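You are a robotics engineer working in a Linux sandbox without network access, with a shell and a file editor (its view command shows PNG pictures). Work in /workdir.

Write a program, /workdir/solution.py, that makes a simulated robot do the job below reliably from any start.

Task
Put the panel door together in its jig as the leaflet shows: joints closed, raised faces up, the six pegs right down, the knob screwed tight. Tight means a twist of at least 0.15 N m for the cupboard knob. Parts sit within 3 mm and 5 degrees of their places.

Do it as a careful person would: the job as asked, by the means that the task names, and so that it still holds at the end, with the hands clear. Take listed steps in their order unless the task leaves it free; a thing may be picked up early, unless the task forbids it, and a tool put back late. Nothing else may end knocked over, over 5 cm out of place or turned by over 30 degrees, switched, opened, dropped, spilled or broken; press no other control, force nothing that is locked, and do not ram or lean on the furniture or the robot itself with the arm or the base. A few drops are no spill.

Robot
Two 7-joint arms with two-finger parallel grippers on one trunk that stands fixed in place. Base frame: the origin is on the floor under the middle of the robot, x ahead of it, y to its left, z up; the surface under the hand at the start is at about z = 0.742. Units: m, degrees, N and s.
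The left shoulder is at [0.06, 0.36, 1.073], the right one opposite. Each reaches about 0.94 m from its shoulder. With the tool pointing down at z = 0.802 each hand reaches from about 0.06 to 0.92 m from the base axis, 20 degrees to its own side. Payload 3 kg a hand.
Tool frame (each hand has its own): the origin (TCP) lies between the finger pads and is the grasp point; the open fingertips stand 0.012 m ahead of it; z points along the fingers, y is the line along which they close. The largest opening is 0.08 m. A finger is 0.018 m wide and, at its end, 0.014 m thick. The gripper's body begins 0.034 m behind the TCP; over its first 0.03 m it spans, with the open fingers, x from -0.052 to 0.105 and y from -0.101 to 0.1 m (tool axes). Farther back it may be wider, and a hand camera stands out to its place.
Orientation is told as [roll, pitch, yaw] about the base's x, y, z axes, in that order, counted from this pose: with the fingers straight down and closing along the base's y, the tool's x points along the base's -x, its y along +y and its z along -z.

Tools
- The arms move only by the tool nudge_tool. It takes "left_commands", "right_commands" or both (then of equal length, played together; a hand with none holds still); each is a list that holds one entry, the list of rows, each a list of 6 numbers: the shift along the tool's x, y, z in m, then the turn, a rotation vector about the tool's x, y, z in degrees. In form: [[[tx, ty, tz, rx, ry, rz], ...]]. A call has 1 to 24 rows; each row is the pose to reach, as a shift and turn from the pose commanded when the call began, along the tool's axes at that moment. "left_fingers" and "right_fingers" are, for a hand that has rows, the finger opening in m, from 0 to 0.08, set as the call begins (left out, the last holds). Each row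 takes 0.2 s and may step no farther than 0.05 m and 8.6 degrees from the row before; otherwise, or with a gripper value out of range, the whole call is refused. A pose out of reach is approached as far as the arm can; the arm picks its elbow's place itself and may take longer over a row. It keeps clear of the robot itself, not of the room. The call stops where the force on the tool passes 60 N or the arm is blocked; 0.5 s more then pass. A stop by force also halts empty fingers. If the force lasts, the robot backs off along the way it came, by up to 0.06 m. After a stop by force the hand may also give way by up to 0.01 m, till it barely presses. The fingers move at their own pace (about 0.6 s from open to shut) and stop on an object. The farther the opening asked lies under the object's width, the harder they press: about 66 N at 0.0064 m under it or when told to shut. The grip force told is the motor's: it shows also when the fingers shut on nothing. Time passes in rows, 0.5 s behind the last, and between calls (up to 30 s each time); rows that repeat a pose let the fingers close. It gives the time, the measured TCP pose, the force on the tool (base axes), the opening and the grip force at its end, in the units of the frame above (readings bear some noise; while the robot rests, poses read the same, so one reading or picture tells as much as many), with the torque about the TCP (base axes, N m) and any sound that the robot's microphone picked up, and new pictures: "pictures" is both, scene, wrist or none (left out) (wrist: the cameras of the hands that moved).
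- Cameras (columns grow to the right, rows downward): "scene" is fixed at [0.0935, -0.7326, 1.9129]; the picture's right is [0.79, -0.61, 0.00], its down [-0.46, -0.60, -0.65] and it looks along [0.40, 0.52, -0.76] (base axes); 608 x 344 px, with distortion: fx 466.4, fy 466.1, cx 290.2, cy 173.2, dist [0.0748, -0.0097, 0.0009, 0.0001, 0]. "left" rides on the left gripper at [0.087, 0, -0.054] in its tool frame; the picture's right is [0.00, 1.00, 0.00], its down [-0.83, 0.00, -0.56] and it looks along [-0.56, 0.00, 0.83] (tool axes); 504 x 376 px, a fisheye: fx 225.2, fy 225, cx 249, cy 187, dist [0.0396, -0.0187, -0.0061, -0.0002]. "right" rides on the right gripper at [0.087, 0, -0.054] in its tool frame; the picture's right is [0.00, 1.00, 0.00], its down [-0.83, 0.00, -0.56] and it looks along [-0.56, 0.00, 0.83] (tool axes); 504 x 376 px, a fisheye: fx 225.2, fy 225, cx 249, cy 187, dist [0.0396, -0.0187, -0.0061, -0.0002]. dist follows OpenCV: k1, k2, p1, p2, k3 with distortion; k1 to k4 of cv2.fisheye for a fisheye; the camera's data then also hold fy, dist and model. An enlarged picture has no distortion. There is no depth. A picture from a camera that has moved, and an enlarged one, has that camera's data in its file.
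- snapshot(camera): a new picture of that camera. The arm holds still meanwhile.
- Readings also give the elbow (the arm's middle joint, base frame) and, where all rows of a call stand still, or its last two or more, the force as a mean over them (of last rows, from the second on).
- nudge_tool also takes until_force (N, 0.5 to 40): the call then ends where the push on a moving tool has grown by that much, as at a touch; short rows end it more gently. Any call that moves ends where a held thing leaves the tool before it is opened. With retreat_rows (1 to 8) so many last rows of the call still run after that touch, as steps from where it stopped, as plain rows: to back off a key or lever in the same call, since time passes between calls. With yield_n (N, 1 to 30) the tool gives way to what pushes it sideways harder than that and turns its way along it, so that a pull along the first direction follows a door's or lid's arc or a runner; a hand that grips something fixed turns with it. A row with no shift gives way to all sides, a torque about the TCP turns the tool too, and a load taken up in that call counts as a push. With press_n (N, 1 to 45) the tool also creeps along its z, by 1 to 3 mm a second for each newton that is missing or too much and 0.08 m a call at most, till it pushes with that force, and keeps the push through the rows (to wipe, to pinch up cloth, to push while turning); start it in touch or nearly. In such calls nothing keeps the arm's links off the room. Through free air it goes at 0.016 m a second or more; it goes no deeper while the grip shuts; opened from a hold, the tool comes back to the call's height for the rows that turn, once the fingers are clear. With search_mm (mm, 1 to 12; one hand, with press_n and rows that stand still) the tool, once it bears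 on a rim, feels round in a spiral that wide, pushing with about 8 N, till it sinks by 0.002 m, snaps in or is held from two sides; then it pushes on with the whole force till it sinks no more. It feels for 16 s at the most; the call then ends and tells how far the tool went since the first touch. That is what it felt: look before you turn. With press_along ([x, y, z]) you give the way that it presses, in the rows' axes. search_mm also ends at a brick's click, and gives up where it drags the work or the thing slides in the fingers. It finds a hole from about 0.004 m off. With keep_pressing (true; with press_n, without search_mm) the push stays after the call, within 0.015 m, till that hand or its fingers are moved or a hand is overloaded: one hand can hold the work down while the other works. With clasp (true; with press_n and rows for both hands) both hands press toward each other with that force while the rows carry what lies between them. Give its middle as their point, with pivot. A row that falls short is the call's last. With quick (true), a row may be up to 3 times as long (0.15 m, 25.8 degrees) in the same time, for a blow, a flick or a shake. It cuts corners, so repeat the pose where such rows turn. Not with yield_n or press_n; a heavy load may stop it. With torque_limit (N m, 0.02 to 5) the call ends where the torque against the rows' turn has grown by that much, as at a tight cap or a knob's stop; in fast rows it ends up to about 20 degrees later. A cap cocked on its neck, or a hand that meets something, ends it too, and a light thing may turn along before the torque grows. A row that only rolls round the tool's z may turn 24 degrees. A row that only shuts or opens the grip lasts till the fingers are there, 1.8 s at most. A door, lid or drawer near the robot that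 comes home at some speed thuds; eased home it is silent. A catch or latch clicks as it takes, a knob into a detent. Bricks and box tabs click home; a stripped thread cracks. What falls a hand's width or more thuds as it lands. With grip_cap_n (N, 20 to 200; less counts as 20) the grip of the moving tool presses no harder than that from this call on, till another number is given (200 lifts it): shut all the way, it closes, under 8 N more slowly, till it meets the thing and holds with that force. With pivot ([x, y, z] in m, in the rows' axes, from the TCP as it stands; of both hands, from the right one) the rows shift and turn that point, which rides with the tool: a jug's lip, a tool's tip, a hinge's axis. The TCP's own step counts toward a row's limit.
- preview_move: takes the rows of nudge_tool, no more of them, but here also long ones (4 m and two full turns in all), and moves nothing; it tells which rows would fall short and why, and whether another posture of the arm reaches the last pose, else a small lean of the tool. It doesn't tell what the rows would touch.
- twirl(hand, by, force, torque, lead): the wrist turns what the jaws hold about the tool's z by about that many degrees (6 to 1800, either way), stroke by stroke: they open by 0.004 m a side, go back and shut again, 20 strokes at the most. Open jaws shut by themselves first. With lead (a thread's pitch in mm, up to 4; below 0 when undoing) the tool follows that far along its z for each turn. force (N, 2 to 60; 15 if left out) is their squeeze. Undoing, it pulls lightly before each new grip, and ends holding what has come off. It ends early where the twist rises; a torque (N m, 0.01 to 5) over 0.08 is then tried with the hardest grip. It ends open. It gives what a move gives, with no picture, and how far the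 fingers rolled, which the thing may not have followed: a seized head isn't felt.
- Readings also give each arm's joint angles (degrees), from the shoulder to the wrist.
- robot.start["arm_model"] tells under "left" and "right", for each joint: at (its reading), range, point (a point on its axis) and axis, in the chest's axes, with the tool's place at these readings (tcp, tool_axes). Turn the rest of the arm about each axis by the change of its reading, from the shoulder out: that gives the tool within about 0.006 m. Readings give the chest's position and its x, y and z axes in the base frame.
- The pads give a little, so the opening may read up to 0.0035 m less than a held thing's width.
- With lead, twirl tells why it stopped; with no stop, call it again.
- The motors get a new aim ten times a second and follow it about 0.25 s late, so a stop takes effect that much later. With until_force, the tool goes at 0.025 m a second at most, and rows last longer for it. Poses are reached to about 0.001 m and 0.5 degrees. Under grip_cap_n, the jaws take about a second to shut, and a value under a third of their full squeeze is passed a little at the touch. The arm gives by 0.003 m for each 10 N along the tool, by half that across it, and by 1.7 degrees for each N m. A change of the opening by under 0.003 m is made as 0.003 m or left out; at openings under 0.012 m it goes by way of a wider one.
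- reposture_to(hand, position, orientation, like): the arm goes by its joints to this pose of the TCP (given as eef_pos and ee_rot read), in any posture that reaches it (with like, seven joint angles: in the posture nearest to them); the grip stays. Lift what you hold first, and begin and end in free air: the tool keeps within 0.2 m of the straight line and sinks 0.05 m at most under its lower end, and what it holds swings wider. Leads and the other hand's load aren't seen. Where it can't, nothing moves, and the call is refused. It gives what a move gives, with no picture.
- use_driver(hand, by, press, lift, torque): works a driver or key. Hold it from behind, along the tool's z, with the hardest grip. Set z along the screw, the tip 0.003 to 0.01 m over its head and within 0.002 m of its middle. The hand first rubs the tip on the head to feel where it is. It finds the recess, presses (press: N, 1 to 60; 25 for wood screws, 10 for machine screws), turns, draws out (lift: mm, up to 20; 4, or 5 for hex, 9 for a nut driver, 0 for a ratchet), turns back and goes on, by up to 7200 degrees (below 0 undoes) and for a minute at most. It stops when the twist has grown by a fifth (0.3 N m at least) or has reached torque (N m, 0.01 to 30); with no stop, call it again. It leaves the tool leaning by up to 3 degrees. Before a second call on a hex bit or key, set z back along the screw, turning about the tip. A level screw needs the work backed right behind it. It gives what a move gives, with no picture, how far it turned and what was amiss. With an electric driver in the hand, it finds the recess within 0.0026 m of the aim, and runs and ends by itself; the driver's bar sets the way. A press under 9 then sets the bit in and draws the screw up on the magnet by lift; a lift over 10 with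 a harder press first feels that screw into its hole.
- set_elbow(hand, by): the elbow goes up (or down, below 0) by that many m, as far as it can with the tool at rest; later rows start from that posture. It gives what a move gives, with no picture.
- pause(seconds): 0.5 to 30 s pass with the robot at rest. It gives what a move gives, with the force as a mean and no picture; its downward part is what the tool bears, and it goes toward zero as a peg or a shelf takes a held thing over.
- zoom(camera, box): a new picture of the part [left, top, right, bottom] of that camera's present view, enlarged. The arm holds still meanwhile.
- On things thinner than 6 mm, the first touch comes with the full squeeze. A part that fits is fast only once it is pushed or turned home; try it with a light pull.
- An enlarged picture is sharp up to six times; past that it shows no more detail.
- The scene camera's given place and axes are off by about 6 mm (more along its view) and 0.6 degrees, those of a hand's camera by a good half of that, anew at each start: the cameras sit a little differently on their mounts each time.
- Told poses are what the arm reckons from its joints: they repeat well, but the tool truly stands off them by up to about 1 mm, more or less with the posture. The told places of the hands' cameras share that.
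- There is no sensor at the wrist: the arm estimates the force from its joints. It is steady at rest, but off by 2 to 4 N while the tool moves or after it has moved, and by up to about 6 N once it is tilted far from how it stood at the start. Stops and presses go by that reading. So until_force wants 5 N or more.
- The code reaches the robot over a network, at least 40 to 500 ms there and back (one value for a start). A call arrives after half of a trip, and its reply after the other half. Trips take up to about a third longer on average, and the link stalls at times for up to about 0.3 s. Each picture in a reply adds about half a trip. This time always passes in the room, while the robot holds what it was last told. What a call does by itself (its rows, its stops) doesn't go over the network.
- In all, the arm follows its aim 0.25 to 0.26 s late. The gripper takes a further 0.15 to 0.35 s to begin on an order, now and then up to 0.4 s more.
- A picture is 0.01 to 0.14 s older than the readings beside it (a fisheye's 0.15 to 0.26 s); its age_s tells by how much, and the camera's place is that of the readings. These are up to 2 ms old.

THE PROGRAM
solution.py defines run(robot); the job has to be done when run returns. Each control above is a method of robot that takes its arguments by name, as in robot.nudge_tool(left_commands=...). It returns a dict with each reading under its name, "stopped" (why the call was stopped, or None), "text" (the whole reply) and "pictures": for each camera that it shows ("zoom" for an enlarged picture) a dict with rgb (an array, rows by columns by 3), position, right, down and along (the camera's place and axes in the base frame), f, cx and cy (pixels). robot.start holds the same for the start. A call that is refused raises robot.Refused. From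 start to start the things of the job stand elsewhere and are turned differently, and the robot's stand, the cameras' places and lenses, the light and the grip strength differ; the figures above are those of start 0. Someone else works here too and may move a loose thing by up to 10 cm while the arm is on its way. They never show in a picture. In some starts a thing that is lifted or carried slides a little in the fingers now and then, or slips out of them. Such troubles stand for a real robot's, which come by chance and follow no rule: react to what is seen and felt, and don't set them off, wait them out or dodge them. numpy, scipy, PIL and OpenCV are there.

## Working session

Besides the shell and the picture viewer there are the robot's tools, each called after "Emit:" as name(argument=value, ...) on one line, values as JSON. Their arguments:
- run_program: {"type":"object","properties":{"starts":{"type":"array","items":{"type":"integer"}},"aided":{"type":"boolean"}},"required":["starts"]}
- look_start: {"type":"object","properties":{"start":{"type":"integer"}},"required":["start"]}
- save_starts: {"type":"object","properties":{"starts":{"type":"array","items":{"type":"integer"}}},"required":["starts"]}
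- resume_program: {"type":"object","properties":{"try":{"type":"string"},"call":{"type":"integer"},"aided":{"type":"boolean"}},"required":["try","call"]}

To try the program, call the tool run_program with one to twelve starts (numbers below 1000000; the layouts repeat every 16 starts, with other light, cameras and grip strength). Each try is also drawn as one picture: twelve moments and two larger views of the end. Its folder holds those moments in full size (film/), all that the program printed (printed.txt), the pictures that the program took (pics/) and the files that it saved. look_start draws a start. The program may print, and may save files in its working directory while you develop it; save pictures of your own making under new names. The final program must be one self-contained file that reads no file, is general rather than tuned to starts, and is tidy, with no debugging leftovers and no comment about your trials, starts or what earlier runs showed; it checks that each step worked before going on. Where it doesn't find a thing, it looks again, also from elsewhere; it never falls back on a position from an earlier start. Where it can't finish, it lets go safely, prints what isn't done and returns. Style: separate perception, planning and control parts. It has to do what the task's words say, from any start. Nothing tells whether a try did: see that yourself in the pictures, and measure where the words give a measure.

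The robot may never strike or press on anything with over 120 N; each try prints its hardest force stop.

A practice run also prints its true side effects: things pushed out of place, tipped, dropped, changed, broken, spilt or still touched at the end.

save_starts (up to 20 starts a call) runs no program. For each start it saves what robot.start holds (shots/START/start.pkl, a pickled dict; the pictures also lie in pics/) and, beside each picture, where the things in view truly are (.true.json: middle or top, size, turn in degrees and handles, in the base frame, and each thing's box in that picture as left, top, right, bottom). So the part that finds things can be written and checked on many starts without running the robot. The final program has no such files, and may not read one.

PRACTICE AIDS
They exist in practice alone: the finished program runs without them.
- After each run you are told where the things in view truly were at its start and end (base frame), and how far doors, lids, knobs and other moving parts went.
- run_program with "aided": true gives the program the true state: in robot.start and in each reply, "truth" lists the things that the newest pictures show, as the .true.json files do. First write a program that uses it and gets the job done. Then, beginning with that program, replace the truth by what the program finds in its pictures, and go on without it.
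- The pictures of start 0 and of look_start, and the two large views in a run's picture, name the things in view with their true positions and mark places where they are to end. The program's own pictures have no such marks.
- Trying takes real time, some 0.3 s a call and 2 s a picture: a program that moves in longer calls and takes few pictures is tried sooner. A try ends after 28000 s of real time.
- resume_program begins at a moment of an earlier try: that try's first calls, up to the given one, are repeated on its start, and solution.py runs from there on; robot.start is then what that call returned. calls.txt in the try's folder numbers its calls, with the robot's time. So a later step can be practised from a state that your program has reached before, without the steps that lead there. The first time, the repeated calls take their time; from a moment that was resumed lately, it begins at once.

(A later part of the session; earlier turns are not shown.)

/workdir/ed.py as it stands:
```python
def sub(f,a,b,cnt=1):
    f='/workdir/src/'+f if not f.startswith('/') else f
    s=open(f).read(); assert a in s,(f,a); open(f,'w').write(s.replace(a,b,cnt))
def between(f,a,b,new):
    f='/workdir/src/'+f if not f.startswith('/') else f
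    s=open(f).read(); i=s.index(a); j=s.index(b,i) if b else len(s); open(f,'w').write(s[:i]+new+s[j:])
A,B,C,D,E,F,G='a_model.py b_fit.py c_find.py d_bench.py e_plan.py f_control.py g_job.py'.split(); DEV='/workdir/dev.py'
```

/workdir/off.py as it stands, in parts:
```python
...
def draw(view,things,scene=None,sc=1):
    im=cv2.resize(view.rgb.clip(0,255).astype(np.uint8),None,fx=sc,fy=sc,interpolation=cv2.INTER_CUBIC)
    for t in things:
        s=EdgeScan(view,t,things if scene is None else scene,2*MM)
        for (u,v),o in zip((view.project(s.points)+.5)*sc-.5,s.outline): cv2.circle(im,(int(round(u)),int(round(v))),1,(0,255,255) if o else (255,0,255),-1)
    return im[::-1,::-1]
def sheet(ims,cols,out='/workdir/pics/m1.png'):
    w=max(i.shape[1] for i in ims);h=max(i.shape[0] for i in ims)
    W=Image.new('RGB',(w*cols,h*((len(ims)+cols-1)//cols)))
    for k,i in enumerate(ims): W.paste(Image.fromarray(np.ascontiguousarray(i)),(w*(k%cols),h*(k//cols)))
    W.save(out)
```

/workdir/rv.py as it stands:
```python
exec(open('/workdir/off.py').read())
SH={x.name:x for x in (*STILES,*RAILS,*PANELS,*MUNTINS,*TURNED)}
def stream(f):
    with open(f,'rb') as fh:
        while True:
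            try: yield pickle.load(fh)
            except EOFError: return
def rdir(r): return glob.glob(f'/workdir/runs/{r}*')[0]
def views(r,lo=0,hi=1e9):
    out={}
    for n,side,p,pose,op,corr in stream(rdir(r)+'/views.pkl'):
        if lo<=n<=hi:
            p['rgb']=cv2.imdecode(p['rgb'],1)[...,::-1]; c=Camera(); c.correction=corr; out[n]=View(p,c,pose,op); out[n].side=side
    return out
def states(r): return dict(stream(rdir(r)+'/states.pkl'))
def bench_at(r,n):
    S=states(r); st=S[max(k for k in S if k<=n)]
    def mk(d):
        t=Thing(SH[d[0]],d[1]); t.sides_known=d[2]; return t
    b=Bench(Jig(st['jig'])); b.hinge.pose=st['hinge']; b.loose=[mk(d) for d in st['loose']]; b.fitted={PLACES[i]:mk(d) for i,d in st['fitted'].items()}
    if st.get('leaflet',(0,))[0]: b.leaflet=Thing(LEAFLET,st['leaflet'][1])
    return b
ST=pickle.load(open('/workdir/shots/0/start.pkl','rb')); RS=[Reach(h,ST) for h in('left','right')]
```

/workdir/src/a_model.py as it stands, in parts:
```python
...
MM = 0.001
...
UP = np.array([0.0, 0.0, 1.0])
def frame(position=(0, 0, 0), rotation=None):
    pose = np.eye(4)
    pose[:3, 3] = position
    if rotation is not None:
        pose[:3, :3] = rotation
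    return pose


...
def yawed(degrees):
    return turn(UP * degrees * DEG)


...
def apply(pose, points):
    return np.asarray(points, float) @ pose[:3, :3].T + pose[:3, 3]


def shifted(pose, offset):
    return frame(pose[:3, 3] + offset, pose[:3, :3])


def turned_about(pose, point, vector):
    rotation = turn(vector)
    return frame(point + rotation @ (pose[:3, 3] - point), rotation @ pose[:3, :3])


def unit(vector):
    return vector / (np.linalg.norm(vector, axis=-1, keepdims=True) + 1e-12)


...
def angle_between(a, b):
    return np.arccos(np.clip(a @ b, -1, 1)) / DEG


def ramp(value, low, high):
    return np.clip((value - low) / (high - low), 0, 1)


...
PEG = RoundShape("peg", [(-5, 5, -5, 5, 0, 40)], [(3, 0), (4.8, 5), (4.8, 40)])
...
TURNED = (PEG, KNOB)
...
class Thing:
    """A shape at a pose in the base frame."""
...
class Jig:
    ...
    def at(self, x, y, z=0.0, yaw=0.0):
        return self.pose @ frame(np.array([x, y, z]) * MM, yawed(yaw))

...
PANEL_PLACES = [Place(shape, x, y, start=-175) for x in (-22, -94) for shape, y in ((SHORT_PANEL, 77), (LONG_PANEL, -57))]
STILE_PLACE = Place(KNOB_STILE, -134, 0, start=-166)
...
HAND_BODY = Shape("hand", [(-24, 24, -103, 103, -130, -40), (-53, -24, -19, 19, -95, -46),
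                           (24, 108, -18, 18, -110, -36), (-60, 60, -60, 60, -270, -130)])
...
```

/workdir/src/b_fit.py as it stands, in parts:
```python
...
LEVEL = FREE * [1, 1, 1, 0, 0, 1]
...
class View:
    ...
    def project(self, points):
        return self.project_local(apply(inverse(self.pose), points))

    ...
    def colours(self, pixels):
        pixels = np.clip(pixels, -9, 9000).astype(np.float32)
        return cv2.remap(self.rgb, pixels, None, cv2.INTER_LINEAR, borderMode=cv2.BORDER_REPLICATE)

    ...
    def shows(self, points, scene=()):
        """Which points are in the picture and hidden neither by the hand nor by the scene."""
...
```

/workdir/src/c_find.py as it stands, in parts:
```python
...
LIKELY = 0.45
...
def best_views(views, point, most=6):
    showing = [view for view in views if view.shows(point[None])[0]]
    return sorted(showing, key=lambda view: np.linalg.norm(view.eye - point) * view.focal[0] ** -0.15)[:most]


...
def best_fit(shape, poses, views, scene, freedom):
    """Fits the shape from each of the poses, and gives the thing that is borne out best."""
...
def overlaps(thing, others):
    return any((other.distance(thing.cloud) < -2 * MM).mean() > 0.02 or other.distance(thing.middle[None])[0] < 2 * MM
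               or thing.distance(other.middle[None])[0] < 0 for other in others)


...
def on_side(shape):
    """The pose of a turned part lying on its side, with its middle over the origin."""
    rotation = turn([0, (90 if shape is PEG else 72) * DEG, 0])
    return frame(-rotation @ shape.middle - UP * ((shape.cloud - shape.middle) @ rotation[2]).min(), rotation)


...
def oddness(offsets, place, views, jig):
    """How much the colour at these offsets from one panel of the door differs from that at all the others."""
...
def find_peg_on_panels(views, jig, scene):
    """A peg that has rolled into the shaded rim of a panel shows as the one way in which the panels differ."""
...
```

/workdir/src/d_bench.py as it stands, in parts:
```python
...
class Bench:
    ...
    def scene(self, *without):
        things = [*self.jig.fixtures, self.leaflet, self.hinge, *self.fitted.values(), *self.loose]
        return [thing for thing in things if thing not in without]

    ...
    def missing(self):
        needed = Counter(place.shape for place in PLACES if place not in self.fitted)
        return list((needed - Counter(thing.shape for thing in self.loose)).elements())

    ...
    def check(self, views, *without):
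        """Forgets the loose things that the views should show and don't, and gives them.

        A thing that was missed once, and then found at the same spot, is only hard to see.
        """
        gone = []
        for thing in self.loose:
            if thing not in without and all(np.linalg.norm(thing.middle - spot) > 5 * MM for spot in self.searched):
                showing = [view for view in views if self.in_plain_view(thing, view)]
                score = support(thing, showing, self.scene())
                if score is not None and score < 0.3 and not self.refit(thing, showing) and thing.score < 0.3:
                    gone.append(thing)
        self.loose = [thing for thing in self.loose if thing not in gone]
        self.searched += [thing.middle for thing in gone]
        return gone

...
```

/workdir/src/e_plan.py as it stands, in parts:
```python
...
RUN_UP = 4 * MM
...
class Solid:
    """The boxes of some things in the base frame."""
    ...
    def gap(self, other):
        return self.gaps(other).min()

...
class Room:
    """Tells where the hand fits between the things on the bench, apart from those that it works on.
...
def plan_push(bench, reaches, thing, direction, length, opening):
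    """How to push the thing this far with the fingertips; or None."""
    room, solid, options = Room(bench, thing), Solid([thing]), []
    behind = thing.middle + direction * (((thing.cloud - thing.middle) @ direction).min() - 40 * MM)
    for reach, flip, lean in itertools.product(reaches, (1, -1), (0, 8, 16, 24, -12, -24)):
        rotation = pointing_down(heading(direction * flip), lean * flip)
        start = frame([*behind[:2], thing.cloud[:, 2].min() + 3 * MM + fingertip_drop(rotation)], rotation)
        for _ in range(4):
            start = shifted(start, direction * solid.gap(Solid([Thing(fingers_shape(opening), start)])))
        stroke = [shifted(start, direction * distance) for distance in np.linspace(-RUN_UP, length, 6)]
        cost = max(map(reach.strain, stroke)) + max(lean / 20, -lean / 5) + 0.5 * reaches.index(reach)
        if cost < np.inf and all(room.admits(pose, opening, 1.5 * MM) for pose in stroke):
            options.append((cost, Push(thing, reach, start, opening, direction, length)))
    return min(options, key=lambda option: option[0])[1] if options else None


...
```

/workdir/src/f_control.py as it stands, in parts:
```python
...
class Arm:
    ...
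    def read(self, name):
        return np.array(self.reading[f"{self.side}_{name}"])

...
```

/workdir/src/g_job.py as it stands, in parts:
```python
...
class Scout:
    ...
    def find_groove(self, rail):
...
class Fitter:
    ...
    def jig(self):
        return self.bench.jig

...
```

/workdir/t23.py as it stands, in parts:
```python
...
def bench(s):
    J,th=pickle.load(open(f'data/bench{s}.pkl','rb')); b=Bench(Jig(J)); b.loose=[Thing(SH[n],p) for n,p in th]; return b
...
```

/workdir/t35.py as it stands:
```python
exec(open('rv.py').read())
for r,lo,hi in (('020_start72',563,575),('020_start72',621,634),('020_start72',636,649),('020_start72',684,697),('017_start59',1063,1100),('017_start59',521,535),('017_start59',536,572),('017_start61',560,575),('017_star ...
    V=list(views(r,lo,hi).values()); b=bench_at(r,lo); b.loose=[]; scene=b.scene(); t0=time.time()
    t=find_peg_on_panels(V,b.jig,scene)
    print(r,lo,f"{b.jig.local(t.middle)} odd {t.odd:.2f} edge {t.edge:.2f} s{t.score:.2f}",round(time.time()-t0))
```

```bash
cd /workdir && cat > t36.py <<'E'
exec(open('rv.py').read())
ims=[]
for r,lo,hi in (('020_start72',563,575),('020_start72',621,634),('017_start59',1063,1100),('017_start61',560,575),('017_start52',494,530)):
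    V=list(views(r,lo,hi).values()); b=bench_at(r,lo); b.loose=[]; scene=b.scene(); t0=time.time()
    t=find_peg_on_panels(V,b.jig,scene)
    if lo==621: t.pose=shifted(t.pose,b.jig.at(-77,89,21)[:3,3]-t.middle)
    vs=best_views(V,t.middle)[:6]
    for v in vs:
        im=draw(v,[t],scene,1)[::-1,::-1]
        c=v.project(t.middle); h=int(v.focal[0]*0.06/np.linalg.norm(v.eye-t.middle))
        im=cv2.getRectSubPix(np.ascontiguousarray(im),(2*h,2*h),tuple(map(float,c)))
        ims.append(cv2.resize(im,(240,240)))
    ims+= [np.zeros((240,240,3),np.uint8)]*(6-len(vs))
sheet(ims,6)
E
python t36.py; grep -n "def best_views" -A12 src/*.py
```

```text
src/c_find.py:34:def best_views(views, point, most=6):
src/c_find.py-35-    showing = [view for view in views if view.shows(point[None])[0]]
src/c_find.py-36-    return sorted(showing, key=lambda view: np.linalg.norm(view.eye - point) * view.focal[0] ** -0.15)[:most]
src/c_find.py-37-
src/c_find.py-38-
src/c_find.py-39-def on_edge(shape, side):
src/c_find.py-40-    """The pose of a flat part rolled onto a long edge, with its middle over the origin."""
src/c_find.py-41-    rotation = turn(shape.along * side * 90 * DEG)
src/c_find.py-42-    return frame(UP * (shape.size @ shape.across) / 2 - rotation @ shape.middle, rotation)
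src/c_find.py-43-
src/c_find.py-44-
src/c_find.py-45-def footprint(shape, edgewise):
src/c_find.py-46-    """In grid cells: half length and half width of the body, and the same of the tips."""
```

View /workdir/pics/m1.png

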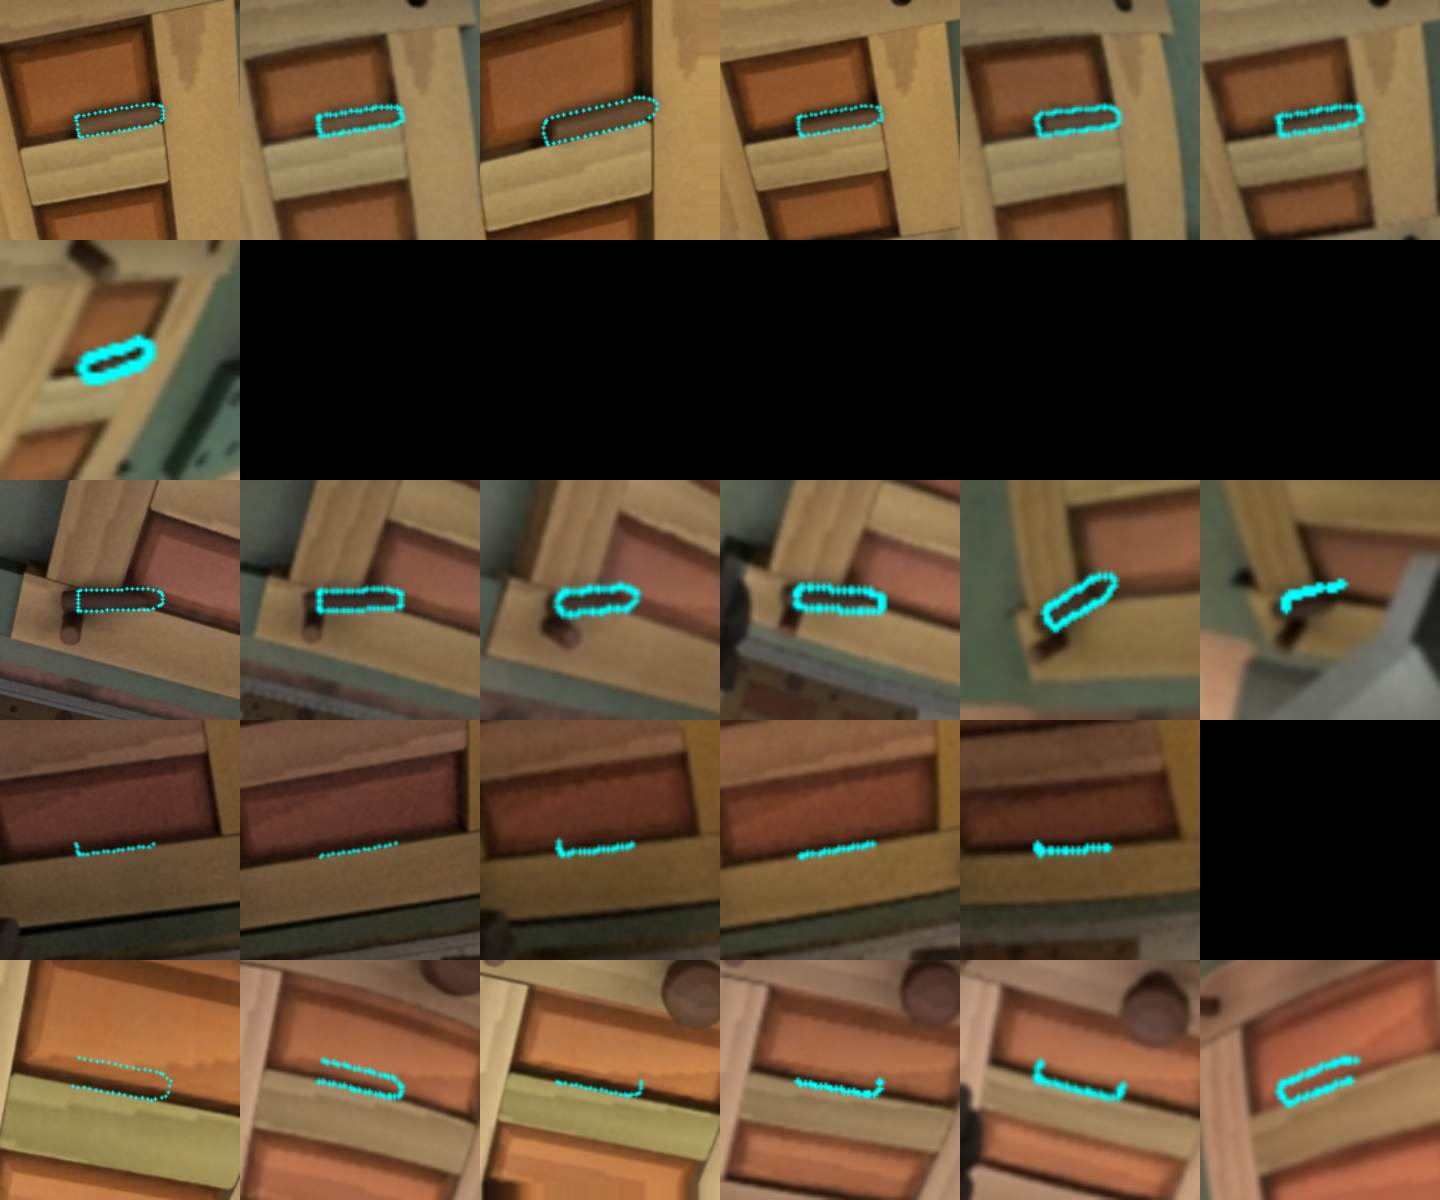

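```bash
cd /workdir && cat > t36.py <<'E'
exec(open('rv.py').read())
ims=[]
X,Y=np.meshgrid(np.arange(5,-125,-1.),np.arange(130,-130,-1.),indexing='ij')
for r,lo,hi in (('020_start72',563,575),('020_start72',636,649),('017_start59',1063,1100),('017_start61',560,575),('017_start52',494,530),('017_start51',532,546),('020_start64',471,486)):
    V=list(views(r,lo,hi).values()); b=bench_at(r,lo); b.loose=[]; scene=b.scene()
    P=apply(b.jig.pose,np.dstack([X,Y,0*X+20])*MM)
    vs=best_views(V,b.jig.at(-60,80 if '72' in r else -80)[:3,3])[:2]
    for v in vs:
        c=v.colours(v.project(P)); L=np.log(c+4)
        f=np.median([v.colours(v.project(apply(b.jig.at(p.x,p.y,20),np.array([[[x,y,0] for x in(-8,0,8) for y in (-15,0,15)]])*MM)))[0] for p in PANEL_PLACES if v.shows(b.jig.at(p.x,p.y,20)[None,:3,3])[0]],axis=(0,1))
        d=L-np.log(f+4)
        grey=d[...,1]-d[...,0]; dark=-d[...,0]
        m=np.dstack([ramp(grey,0,0.25),ramp(dark,0,0.5),ramp(grey,0.03,0.12)*ramp(dark,0.15,0.35)])*255
        ims+=[c.clip(0,255).astype(np.uint8),m.astype(np.uint8),np.dstack([m[...,2]]*3).astype(np.uint8)]
sheet(ims,6)
E
python t36.py
```

```text
(no output)
```

View /workdir/pics/m1.png

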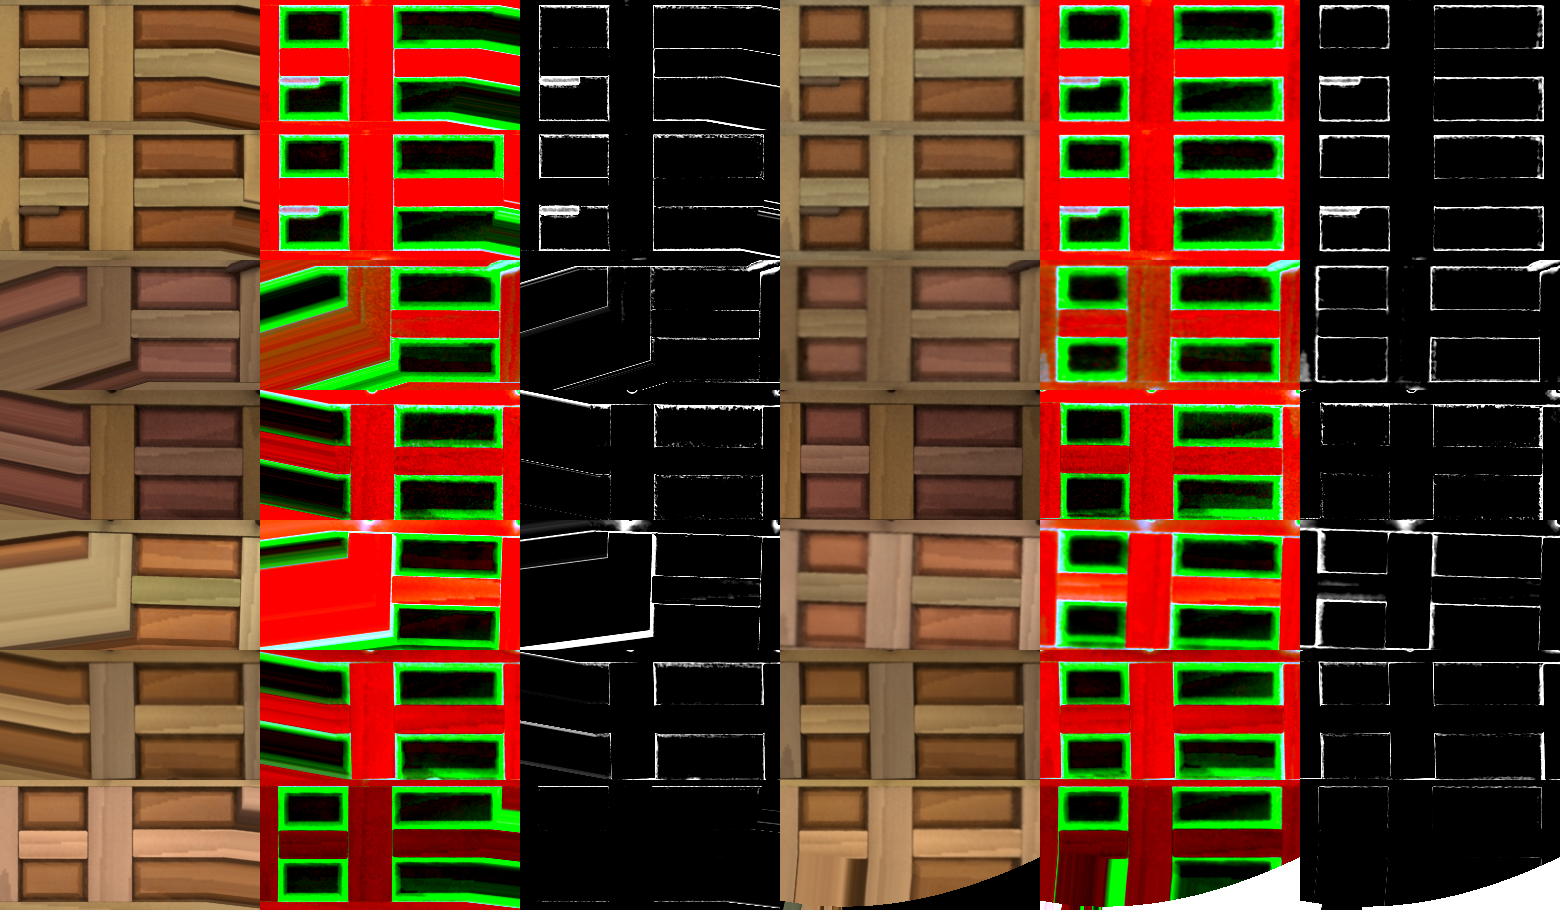

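```bash
cd /workdir && python - <<'E'
exec(open('ed.py').read())
between(C,"def oddness(",None,'''def unlike_panel(points, field, views, scene):
    """For each point, how surely it is both darker than the panel's field and of another hue."""
    total, weights = np.zeros(len(points)), 0.2
    for view in views:
        if view.shows(field).mean() > 0.6:
            own, usual = (np.log(view.colours(view.project(spots[None]))[0] + 4) for spots in (points, field))
            change = own - np.median(usual, 0)
            weight = view.shows(points, scene) * ramp(unit(view.eye - points)[:, 2], 0.7, 0.95)
            total += weight * ramp(np.abs(change[:, 1] - change[:, 0]), 0.04, 0.13) * ramp(-change[:, 0], 0.15, 0.35)
            weights += weight
    return total / weights


def find_peg_on_panels(views, jig, scene):
    """A peg that has rolled into the shaded rim of a fitted panel, or None."""
    stripes = np.array([(-3, y, z) for y in (-2.2, 0, 2.2) for z in range(3, 38, 5)]) * MM
    upright = [thing for thing in scene if thing.shape in TURNED]
    options = []
    for place in PANEL_PLACES:
        centre, (half_x, half_y) = jig.at(place.x, place.y), place.shape.size[:2] / 2 - 10 * MM
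        spots = itertools.product(np.linspace(-half_x, half_x, 19), np.linspace(-half_y, half_y, 23), range(0, 180, 30))
        poses = [centre @ frame([x, y, 17 * MM], yawed(yaw)) @ on_side(PEG) for x, y, yaw in spots]
        field = apply(centre, np.array(list(itertools.product((-8, 0, 8), (-15, 0, 15), [20]))) * MM)
        unlike = unlike_panel(np.vstack([apply(pose, stripes) for pose in poses]), field, best_views(views, field[4]), upright)
        options += zip(unlike.reshape(len(poses), 3, -1).min(1).mean(1), poses)
    options.sort(key=lambda option: -option[0])
    starts = [turned_about(pose, apply(pose, PEG.middle), UP * yaw) for _, pose in options[:5] for yaw in (0, np.pi)]
    peg = best_fit(PEG, starts, views, scene, 0.2 * LEVEL)
    peg.odd=options[0][0]; peg.edge=peg.score
    peg.score = np.sqrt(peg.score * options[0][0])
    return peg


''')
E
python t35.py; grep -n "def on_side" -A6 src/c_find.py;  grep -n "def best_fit" -A22 src/c_find.py; grep -n "def panel" -A14 src/a_model.py
```

```text
214:def on_side(shape):
215-    """The pose of a turned part lying on its side, with its middle over the origin."""
216-    rotation = turn([0, (90 if shape is PEG else 72) * DEG, 0])
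217-    return frame(-rotation @ shape.middle - UP * ((shape.cloud - shape.middle) @ rotation[2]).min(), rotation)
218-
219-
220-def colour_match(thing, maps):
97:def best_fit(shape, poses, views, scene, freedom):
98-    """Fits the shape from each of the poses, and gives the thing that is borne out best."""
99-    poses = list(poses)
100-    views = best_views(views, apply(poses[0], shape.middle))
101-
102-    def ranked(starts, reaches):
103-        things = [Thing(shape, pose) for pose in starts]
104-        for thing in things:
105-            fit([thing], views, scene, freedom, reaches)
106-            thing.score = support(thing, views, scene) or 0.0
107-        return sorted(things, key=lambda thing: -thing.score)
108-
109-    rough = ranked(poses, (6 * MM, 3 * MM))[:3]
110-    if rough[0].score < SURE and shape not in TURNED:
111-        rough += ranked([rough[0].pose @ frame(shape.along * slide * MM) for slide in (-9, 9)], (5 * MM, 3 * MM))[:1]
112-    return ranked([thing.pose for thing in rough], (2 * MM, MM))[0]
113-
114-
115-def flat_poses(hint, level):
116-    _, shape, point, yaw, _ = hint
117-    return [frame([*point[:2], level], yawed(yaw + flip)) for flip in ((0, 180) if shape in STILES else (0,))]
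118-
119-
254:def panel_shape(name, half_length):
255-    boxes = [(-27.5, 27.5, -half_length, half_length, 7.5, 11.5),
256-             (-20.5, 20.5, 7 - half_length, half_length - 7, 0, 7.5),
257-             (-13, 13, 15 - half_length, half_length - 15, 11.5, 18)]
258-    detail = rectangle(20.5, half_length - 7, 12.3) + rectangle(13, half_length - 15, 18)
259-    return Shape(name, boxes, rectangle(27.5, half_length, 11.5), detail, True)
260-
261-
262-def muntin_shape(name, half_length):
263-    body = half_length - 6
264-    tips = [line((-4, y, 11.5), (4, y, 11.5)) for y in (-half_length, half_length)]
265-    grooves = [line((x, -body, z), (x, body, z)) for x in (-14, 14) for z in (7, 13)]
266-    boxes = [(-14, 14, -body, body, 0, 19.5), (-7, 7, -half_length, half_length, 7.5, 11.5)]
267-    return Shape(name, boxes, rectangle(14, body, 19.5) + tips, grooves + lower_edges(14, body, 19.5), True)
268-Traceback (most recent call last):
  File "/workdir/t35.py", line 4, in <module>
    t=find_peg_on_panels(V,b.jig,scene)
  File "/workdir/src/c_find.py", line 318, in find_peg_on_panels
    unlike = unlike_panel(np.vstack([apply(pose, stripes) for pose in poses]), field, best_views(views, field[4]), upright)
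  File "/workdir/src/c_find.py", line 300, in unlike_panel
    own, usual = (np.log(view.colours(view.project(spots[None]))[0] + 4) for spots in (points, field))
    ^^^^^^^^^^
  File "/workdir/src/c_find.py", line 300, in <genexpr>
    own, usual = (np.log(view.colours(view.project(spots[None]))[0] + 4) for spots in (points, field))
                         ~~~~~~~~~~~~^^^^^^^^^^^^^^^^^^^^^^^^^^^
  File "/workdir/src/b_fit.py", line 54, in colours
    return cv2.remap(self.rgb, pixels, None, cv2.INTER_LINEAR, borderMode=cv2.BORDER_REPLICATE)
           ~~~~~~~~~^^^^^^^^^^^^^^^^^^^^^^^^^^^^^^^^^^^^^^^^^^^^^^^^^^^^^^^^^^^^^^^^^^^^^^^^^^^
cv2.error: OpenCV(4.12.0) /io/opencv/modules/imgproc/src/imgwarp.cpp:1713: error: (-215:Assertion failed) dst.cols < SHRT_MAX && dst.rows < SHRT_MAX && src.cols < SHRT_MAX && src.rows < SHRT_MAX in function 'remap'
```

```bash
cd /workdir && python - <<'E'
exec(open('ed.py').read())
sub(C,"own, usual = (np.log(view.colours(view.project(spots[None]))[0] + 4) for spots in (points, field))",
      "own, usual = (np.log(view.colours(view.project(spots.reshape(3, -1, 3))).reshape(-1, 3) + 4) for spots in (points, field))")
sub(C,"frame([x, y, 17 * MM], yawed(yaw))","frame([x, y, 15.5 * MM], yawed(yaw))")
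E
python t35.py
```

```text
020_start72 563 [-74.9   91.27  18.51] odd 0.68 edge 0.58 s0.63 2
020_start72 621 [ -92.03 -106.85   16.53] odd 0.10 edge 0.56 s0.23 1
020_start72 636 [-75.13  91.36  19.75] odd 0.63 edge 0.55 s0.59 2
020_start72 684 [ -26.16 -109.01   22.74] odd 0.01 edge 0.49 s0.06 1
017_start59 1063 [  -3.11 -108.83   23.96] odd 0.31 edge 0.42 s0.36 2
017_start59 521 [ -21.03 -104.74   18.99] odd 0.15 edge 0.50 s0.27 2
017_start59 536 [ -4.26 -89.6   17.24] odd 0.15 edge 0.53 s0.28 2
017_start61 560 [-12.14 -97.52  14.38] odd 0.22 edge 0.56 s0.35 3
017_start61 575 [-27.22  45.78  16.97] odd 0.26 edge 0.63 s0.41 2
017_start51 532 [-98.54  -9.29  19.2 ] odd 0.15 edge 0.55 s0.29 3
017_start51 546 [-10.57  61.65  17.25] odd 0.16 edge 0.52 s0.29 2
017_start52 480 [-76.53  77.61  12.44] odd 0.38 edge 0.44 s0.41 3
017_start52 494 [-115.29   65.14   18.05] odd 0.28 edge 0.35 s0.31 2
020_start64 471 [-39.62 -68.02  17.13] odd 0.31 edge 0.42 s0.36 1
020_start66 450 [ -20.79 -111.18   18.17] odd 0.22 edge 0.25 s0.24 2
020_start67 485 [ -21.54 -107.65   19.28] odd 0.30 edge 0.50 s0.39 2
```

```bash
cd /workdir && python - <<'E'
exec(open('ed.py').read())
between(C,"    options.sort(key=lambda option: -option[0])\n    starts = [turned_about",None,'''    options.sort(key=lambda option: -option[0])
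    starts = [turned_about(pose, apply(pose, PEG.middle), UP * yaw)
              for score, pose in options[:5] for yaw in (0, np.pi) if score > LIKELY]
    return best_fit(PEG, starts, views, scene, 0.2 * LEVEL) if starts else None


''')
sub(D,'''        for thing in self.loose:
            self.find_groove(thing, views)
''','''        if PEG in self.missing() and all(place in self.fitted for place in PANEL_PLACES):
            peg = find_peg_on_panels(views, self.jig, self.scene())
            if peg and not overlaps(peg, self.loose):
                self.loose.append(peg)
        for thing in self.loose:
            self.find_groove(thing, views)
''')
E
grep -E "PRACTICE|SETBACK|DOOR|passed its" runs/020_start72/log.txt | cut -c1-170; grep -E "DOOR" runs/020_start*/log.txt | cut -c1-200; cat sim.py
```

```text
[105 194s] SETBACK the end rail slipped out of the fingers
[218 397s] PRACTICE DROP short panel 7 16 [-139.6  -85.7   42.5]
[241 431s] SETBACK the short panel was not where it had been
[299 553s] PRACTICE DROP short muntin 4 17 [-132.6  168.8   42.3]
[300 555s] SETBACK the short muntin slipped out of the fingers
[344 629s] PRACTICE DROP long muntin 6 10 [-176.6 -133.8   26.9]
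[369 667s] SETBACK the long muntin was not where it had been
[401 729s] PRACTICE DROP short panel 11 13 [-175.    76.8   42.3]
[499 898s] PRACTICE DROP peg 4 10 [-10.5 157.7  38.7]
[500 900s] SETBACK the peg slipped out of the fingers
[561 989s] SETBACK the peg slipped out of the fingers
[633 1131s] SETBACK the peg was not where it had been
[634 1163s] SETBACK the peg cannot be got at
[665 1237s] SETBACK the peg was not where it had been
[666 1269s] SETBACK the peg cannot be got at
[696 1342s] SETBACK the peg was not where it had been
[783 1716s] DOOR gap, rack [ 1.1 -1.9]
[789 1728s] SETBACK there is no room to push the knob stile
[793 1734s] DOOR gap, rack [ 1.  -1.2]
[799 1745s] SETBACK there is no room to push the knob stile
[803 1751s] DOOR gap, rack [ 1.1 -0.9]
[803 1751s] SETBACK there is no room to push the knob stile
[807 1755s] DOOR gap, rack [ 1.  -0.8]
[807 1755s] SETBACK there is no room to push the knob stile
[811 1759s] DOOR gap, rack [ 1.2 -0.9]
[817 1771s] SETBACK there is no room to push the knob stile
[821 1776s] DOOR gap, rack [ 1.  -0.4]
[821 1776s] SETBACK there is no room to push the knob stile
[825 1780s] DOOR gap, rack [ 1.  -0.4]
[825 1780s] SETBACK there is no room to push the knob stile
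[829 1785s] DOOR gap, rack [ 1.  -0.4]
[829 1785s] SETBACK there is no room to push the knob stile
runs/020_start64/log.txt:[639 1104s] DOOR gap, rack [ 1.2 -1.1]
runs/020_start64/log.txt:[649 1119s] DOOR gap, rack [ 1.7 -0.5]
runs/020_start64/log.txt:[653 1122s] DOOR gap, rack [ 1.6 -0.5]
runs/020_start64/log.txt:[657 1125s] DOOR gap, rack [ 1.4 -0.4]
runs/020_start64/log.txt:[661 1128s] DOOR gap, rack [ 1.5 -0.4]
runs/020_start64/log.txt:[665 1131s] DOOR gap, rack [ 1.3 -0.3]
runs/020_start64/log.txt:[669 1134s] DOOR gap, rack [ 1.5 -0.4]
runs/020_start64/log.txt:[673 1138s] DOOR gap, rack [ 1.5 -0.5]
runs/020_start66/log.txt:[588 1118s] DOOR gap, rack [ 1.7 -0.1]
runs/020_start66/log.txt:[592 1122s] DOOR gap, rack [ 1.6 -0.1]
runs/020_start66/log.txt:[596 1125s] DOOR gap, rack [ 1.6 -0.1]
runs/020_start66/log.txt:[600 1129s] DOOR gap, rack [ 1.6 -0.1]
runs/020_start66/log.txt:[604 1133s] DOOR gap, rack [ 1.7 -0.1]
runs/020_start66/log.txt:[608 1136s] DOOR gap, rack [ 1.7 -0.1]
runs/020_start66/log.txt:[612 1140s] DOOR gap, rack [ 1.4 -0.1]
runs/020_start66/log.txt:[616 1144s] DOOR gap, rack [ 1.5 -0.1]
runs/020_start67/log.txt:[650 1144s] DOOR gap, rack [ 0.9 -1.8]
runs/020_start67/log.txt:[660 1158s] DOOR gap, rack [ 0.8 -1.2]
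runs/020_start67/log.txt:[670 1173s] DOOR gap, rack [ 1.1 -0.8]
runs/020_start67/log.txt:[674 1176s] DOOR gap, rack [ 1.2 -0.8]
runs/020_start67/log.txt:[678 1179s] DOOR gap, rack [ 1.1 -0.8]
runs/020_start67/log.txt:[682 1182s] DOOR gap, rack [ 0.8 -0.8]
runs/020_start67/log.txt:[686 1185s] DOOR gap, rack [ 0.7 -0.8]
runs/020_start67/log.txt:[690 1188s] DOOR gap, rack [ 0.9 -0.8]
runs/020_start72/log.txt:[783 1716s] DOOR gap, rack [ 1.1 -1.9]
runs/020_start72/log.txt:[793 1734s] DOOR gap, rack [ 1.  -1.2]
runs/020_start72/log.txt:[803 1751s] DOOR gap, rack [ 1.1 -0.9]
runs/020_start72/log.txt:[807 1755s] DOOR gap, rack [ 1.  -0.8]
runs/020_start72/log.txt:[811 1759s] DOOR gap, rack [ 1.2 -0.9]
runs/020_start72/log.txt:[821 1776s] DOOR gap, rack [ 1.  -0.4]
runs/020_start72/log.txt:[825 1780s] DOOR gap, rack [ 1.  -0.4]
runs/020_start72/log.txt:[829 1785s] DOOR gap, rack [ 1.  -0.4]
runs/020_start76/log.txt:[582 1144s] DOOR gap, rack [ 1.1 -0.1]
runs/020_start76/log.txt:[586 1148s] DOOR gap, rack [ 1.6 -0.1]
runs/020_start76/log.txt:[590 1151s] DOOR gap, rack [ 1.5 -0.2]
runs/020_start76/log.txt:[594 1155s] DOOR gap, rack [ 1.4 -0.2]
runs/020_start76/log.txt:[598 1158s] DOOR gap, rack [ 1.2 -0. ]
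runs/020_start76/log.txt:[602 1162s] DOOR gap, rack [ 1.5 -0.1]
runs/020_start76/log.txt:[606 1166s] DOOR gap, rack [ 1.5 -0. ]
runs/020_start76/log.txt:[610 1169s] DOOR gap, rack [ 1.4 -0.1]
runs/020_start78/log.txt:[565 1112s] DOOR gap, rack [-0.1  2.4]
runs/020_start78/log.txt:[580 1137s] DOOR gap, rack [-0.1  0.2]
# kinematic dry run of the job on known layouts
exec(open('/workdir/rv.py').read())
import random,traceback
class FakeRobot:
    class Refused(Exception): pass
    start=ST
    def twirl(s,**k): return {}
    set_elbow=reposture_to=twirl
LOG=[]
def L(*a): pass
def install():
    Arm.pose=property(lambda s: s.__dict__.get('aim',None) if 'aim' in s.__dict__ else frame(s.read('eef_pos'),POINTING_DOWN))
    Arm.opening=property(lambda s: s.__dict__.get('op',0.08))
    def nudge(s,poses,opening=None,**o):
        prev=s.aim; z0=prev[2,3]
        for p in poses:
            assert np.linalg.norm((p-prev)[:3,3])<0.05 and np.linalg.norm(turn_vector(prev[:3,:3].T@p[:3,:3]))<8.6*DEG,'row too long'
            st,bend,roll=s.reach.posture(p)
            if st>0.995 or abs(roll)>162 or bend<-14 or st<.3: LOG.append(f'!reach {s.side} {st:.3f} {bend:.0f} {roll:.0f}')
            prev=p
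        assert len(poses)<=24
        s.aim=poses[-1]; T[0]+=0.2*len(poses)+.7
        if opening is not None: s.op=opening if opening>0 or not s.__dict__.get('want') else s.want
        return 'until_force' in o and s.opening==0 and poses[-1][2,3]<z0-.02
    Arm.nudge=nudge; Arm.use=lambda s,*a,**k:None; Arm.look=lambda s,*a:[]
    g=Handler.grip
    def grip(s,t):
        for a in s.hands.arms: a.want=t.grasp.width
        lean=round(angle_between(t.grasp.pose[:3,2],-UP)*-np.sign(t.grasp.pose[2,0]))
        LOG.append(f"{t.thing.shape.name.replace(' ','')[:7]}:{t.reach.side[0]}{lean or ''}{'' if t.opening-t.grasp.width>.01 else '*'}")
        g(s,t)
        for a in s.hands.arms: a.want=None
    Handler.grip=grip
    m=Handler.move
    def move(s,t):
        LOG.append('PARK'); s.scout.last=t; m(s,t)
    Handler.move=move
    Arm.screw=lambda *a:'tight'; Bench.refit_height=lambda *a:0
    pu=Handler.push
    Handler.push=lambda s,p,o=0:(o or LOG.append('SHOVE'),pu(s,p,o))
    Scout.confirm=lambda s,*a:None
    def find_again(s,pts):
        b=s.hands.bench
        if b.missing():
            t=s.last; th=Thing(t.thing.shape,frame([*t.goal[:2,3],b.jig.level],yawed(heading(t.goal[:3,:3]@t.thing.shape.along)-heading(t.thing.shape.along)))); th.sides_known=True; b.loose.append(t.thing if th.shape in TURNED else th)
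    Scout.find_again=find_again
    Bench.refit=lambda s,*a:True; Bench.follow_board=lambda s,*a:None
    globals()['refit_in_hand']=lambda t,*a:t
install(); T=[0]
LY={0:0,2:34.5,3:0,4:0,6:0,8:-45,9:-67,10:-54,12:62,13:0,14:0,15:0}
def dry(jigpose,things,tag,ly=None):
    LOG.clear(); T[0]=0; t0=time.time()
    hands=Hands(FakeRobot()); b=hands.bench=Bench(Jig(jigpose)); b.loose=[Thing(SH[n],p) for n,p in things]
    for t in b.loose: t.sides_known=True
    b.leaflet=Thing(LEAFLET,b.jig.at(0,LY[tag] if ly is None else ly)@LEAFLET_POSE)
    if b.missing(): print(tag,'missing',[s.name for s in b.missing()])
    for sh in b.missing():
        t=Thing(sh,frame()); t.pose=sum(free_spots(b,t,b.jig.at(-100,-400)[:3,3]),[])[0]; t.sides_known=True; b.loose.append(t)
    f=Fitter(Handler(hands,Scout(hands))); ok=True
    try:
        for step in LEAFLET_STEPS:
            for k in range(30):
                places=[p for p in step if p not in b.fitted]
                if not places: break
                f.advance()
            else: raise Setback('loop')
    except Setback as e: LOG.append('SETBACK '+str(e)); ok=False
    except Exception: LOG.append(traceback.format_exc()[-700:]); ok=False
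    out=[k if n==1 else f'{k}x{n}' for k,n in ((k,len(list(g))) for k,g in itertools.groupby(LOG,key=lambda x:x))]
    print(tag,'OK' if ok else 'FAIL',len(b.fitted),f'{T[0]:.0f}s cpu{time.time()-t0:.0f}',' '.join(out) if (not ok or not QUIET) else f"parks {LOG.count('PARK')} shoves {LOG.count('SHOVE')} reach {sum(x[0]=='!' for x in LOG)}",flush=True)
    return b
QUIET=False
if __name__=='__main__' and 'sim.py' in sys.argv[0]:
    for s in map(int,sys.argv[1:]): dry(*pickle.load(open(f'data/bench{s}.pkl','rb')),s)
```

```bash
cd /workdir && python - <<'E'
exec(open('ed.py').read())
sub(E,'''    """How to push the thing this far with the fingertips; or None."""
    room, solid, options = Room(bench, thing), Solid([thing]), []
''','''    """How to push the thing this far with the fingertips; or None. A fitted part takes the whole door along."""
    room, solid, options = Room(bench, thing), Solid([thing]), []
    way_past_others = 0.0 if thing in bench.fitted.values() else length
''')
sub(E,"np.linspace(-RUN_UP, length, 6)]","np.linspace(-RUN_UP, way_past_others, 6)]")
E
cat > t37.py <<'E'
exec(open('rv.py').read())
for r in ('020_start64','020_start66','020_start67','020_start72','020_start76','020_start78'):
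    b=bench_at(r,9999); st=b.fitted[STILE_PLACE]; out=[]
    for d,op in ((b.jig.inward,0.08),(b.jig.inward,0.0),(b.jig.leftward,0),(-b.jig.leftward,0)):
        p=plan_push(b,RS,st,d,0.01,op)
        out.append(p and (p.reach.side,round(angle_between(p.start[:3,2],-UP)),round(Room(b,st).solid.gap(Solid([Thing(HAND_BODY,p.start)]))*1000,1)))
    print(r,out)
E
python t37.py; grep -n "HAND_BODY\s*=" -B1 -A8 src/a_model.py; grep -n "def fingers_shape" -A10 src/a_model.py; grep -n "^KNOB = " -A2 src/a_model.py
```

```text
020_start64 [('left', 16, np.float64(7.4)), ('left', 16, np.float64(7.4)), ('left', 8, np.float64(13.0)), ('left', 0, np.float64(15.0))]
020_start66 [('left', 8, np.float64(4.1)), ('left', 8, np.float64(4.1)), ('left', 8, np.float64(13.6)), ('left', 0, np.float64(15.0))]
020_start67 [('left', 8, np.float64(4.0)), ('left', 8, np.float64(4.0)), ('right', 0, np.float64(15.0)), ('left', 0, np.float64(15.0))]
020_start72 [('left', 8, np.float64(4.1)), ('left', 8, np.float64(4.0)), ('left', 8, np.float64(13.6)), ('left', 0, np.float64(15.0))]
020_start76 [('left', 8, np.float64(3.7)), ('left', 8, np.float64(3.7)), ('left', 8, np.float64(13.2)), ('left', 0, np.float64(15.0))]
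020_start78 [('left', 8, np.float64(4.0)), ('left', 8, np.float64(4.0)), ('left', 8, np.float64(13.5)), ('left', 0, np.float64(15.0))]
386-PALM = Shape("palm", [(-24, 24, -103, 103, -130, -37)])
387:HAND_BODY = Shape("hand", [(-24, 24, -103, 103, -130, -40), (-53, -24, -19, 19, -95, -46),
388-                           (24, 108, -18, 18, -110, -36), (-60, 60, -60, 60, -270, -130)])
389-
390-
391-def fingers_shape(opening):
392-    half = opening / MM / 2
393-    right = [(-9, 9, half, half + 14.5, -8, 12), (-10, 10, half + 6, half + 21, -18, -8),
394-             (-11, 11, half + 6, half + 28, -42, -18)]
395-    return Shape("fingers", right + [(x0, x1, -y1, -y0, z0, z1) for x0, x1, y0, y1, z0, z1 in right])
391:def fingers_shape(opening):
392-    half = opening / MM / 2
393-    right = [(-9, 9, half, half + 14.5, -8, 12), (-10, 10, half + 6, half + 21, -18, -8),
394-             (-11, 11, half + 6, half + 28, -42, -18)]
395-    return Shape("fingers", right + [(x0, x1, -y1, -y0, z0, z1) for x0, x1, y0, y1, z0, z1 in right])
396-
397-
279:KNOB = RoundShape("knob", [(-14, 14, -9, 9, 0, 30), (-9, 9, -14, 14, 0, 30)],
280-                  [(9, 0), (9, 3.5), (7, 7), (7, 13), (14, 15.5), (14, 24), (12.5, 26), (8, 28.5), (2, 30)])
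281-
```

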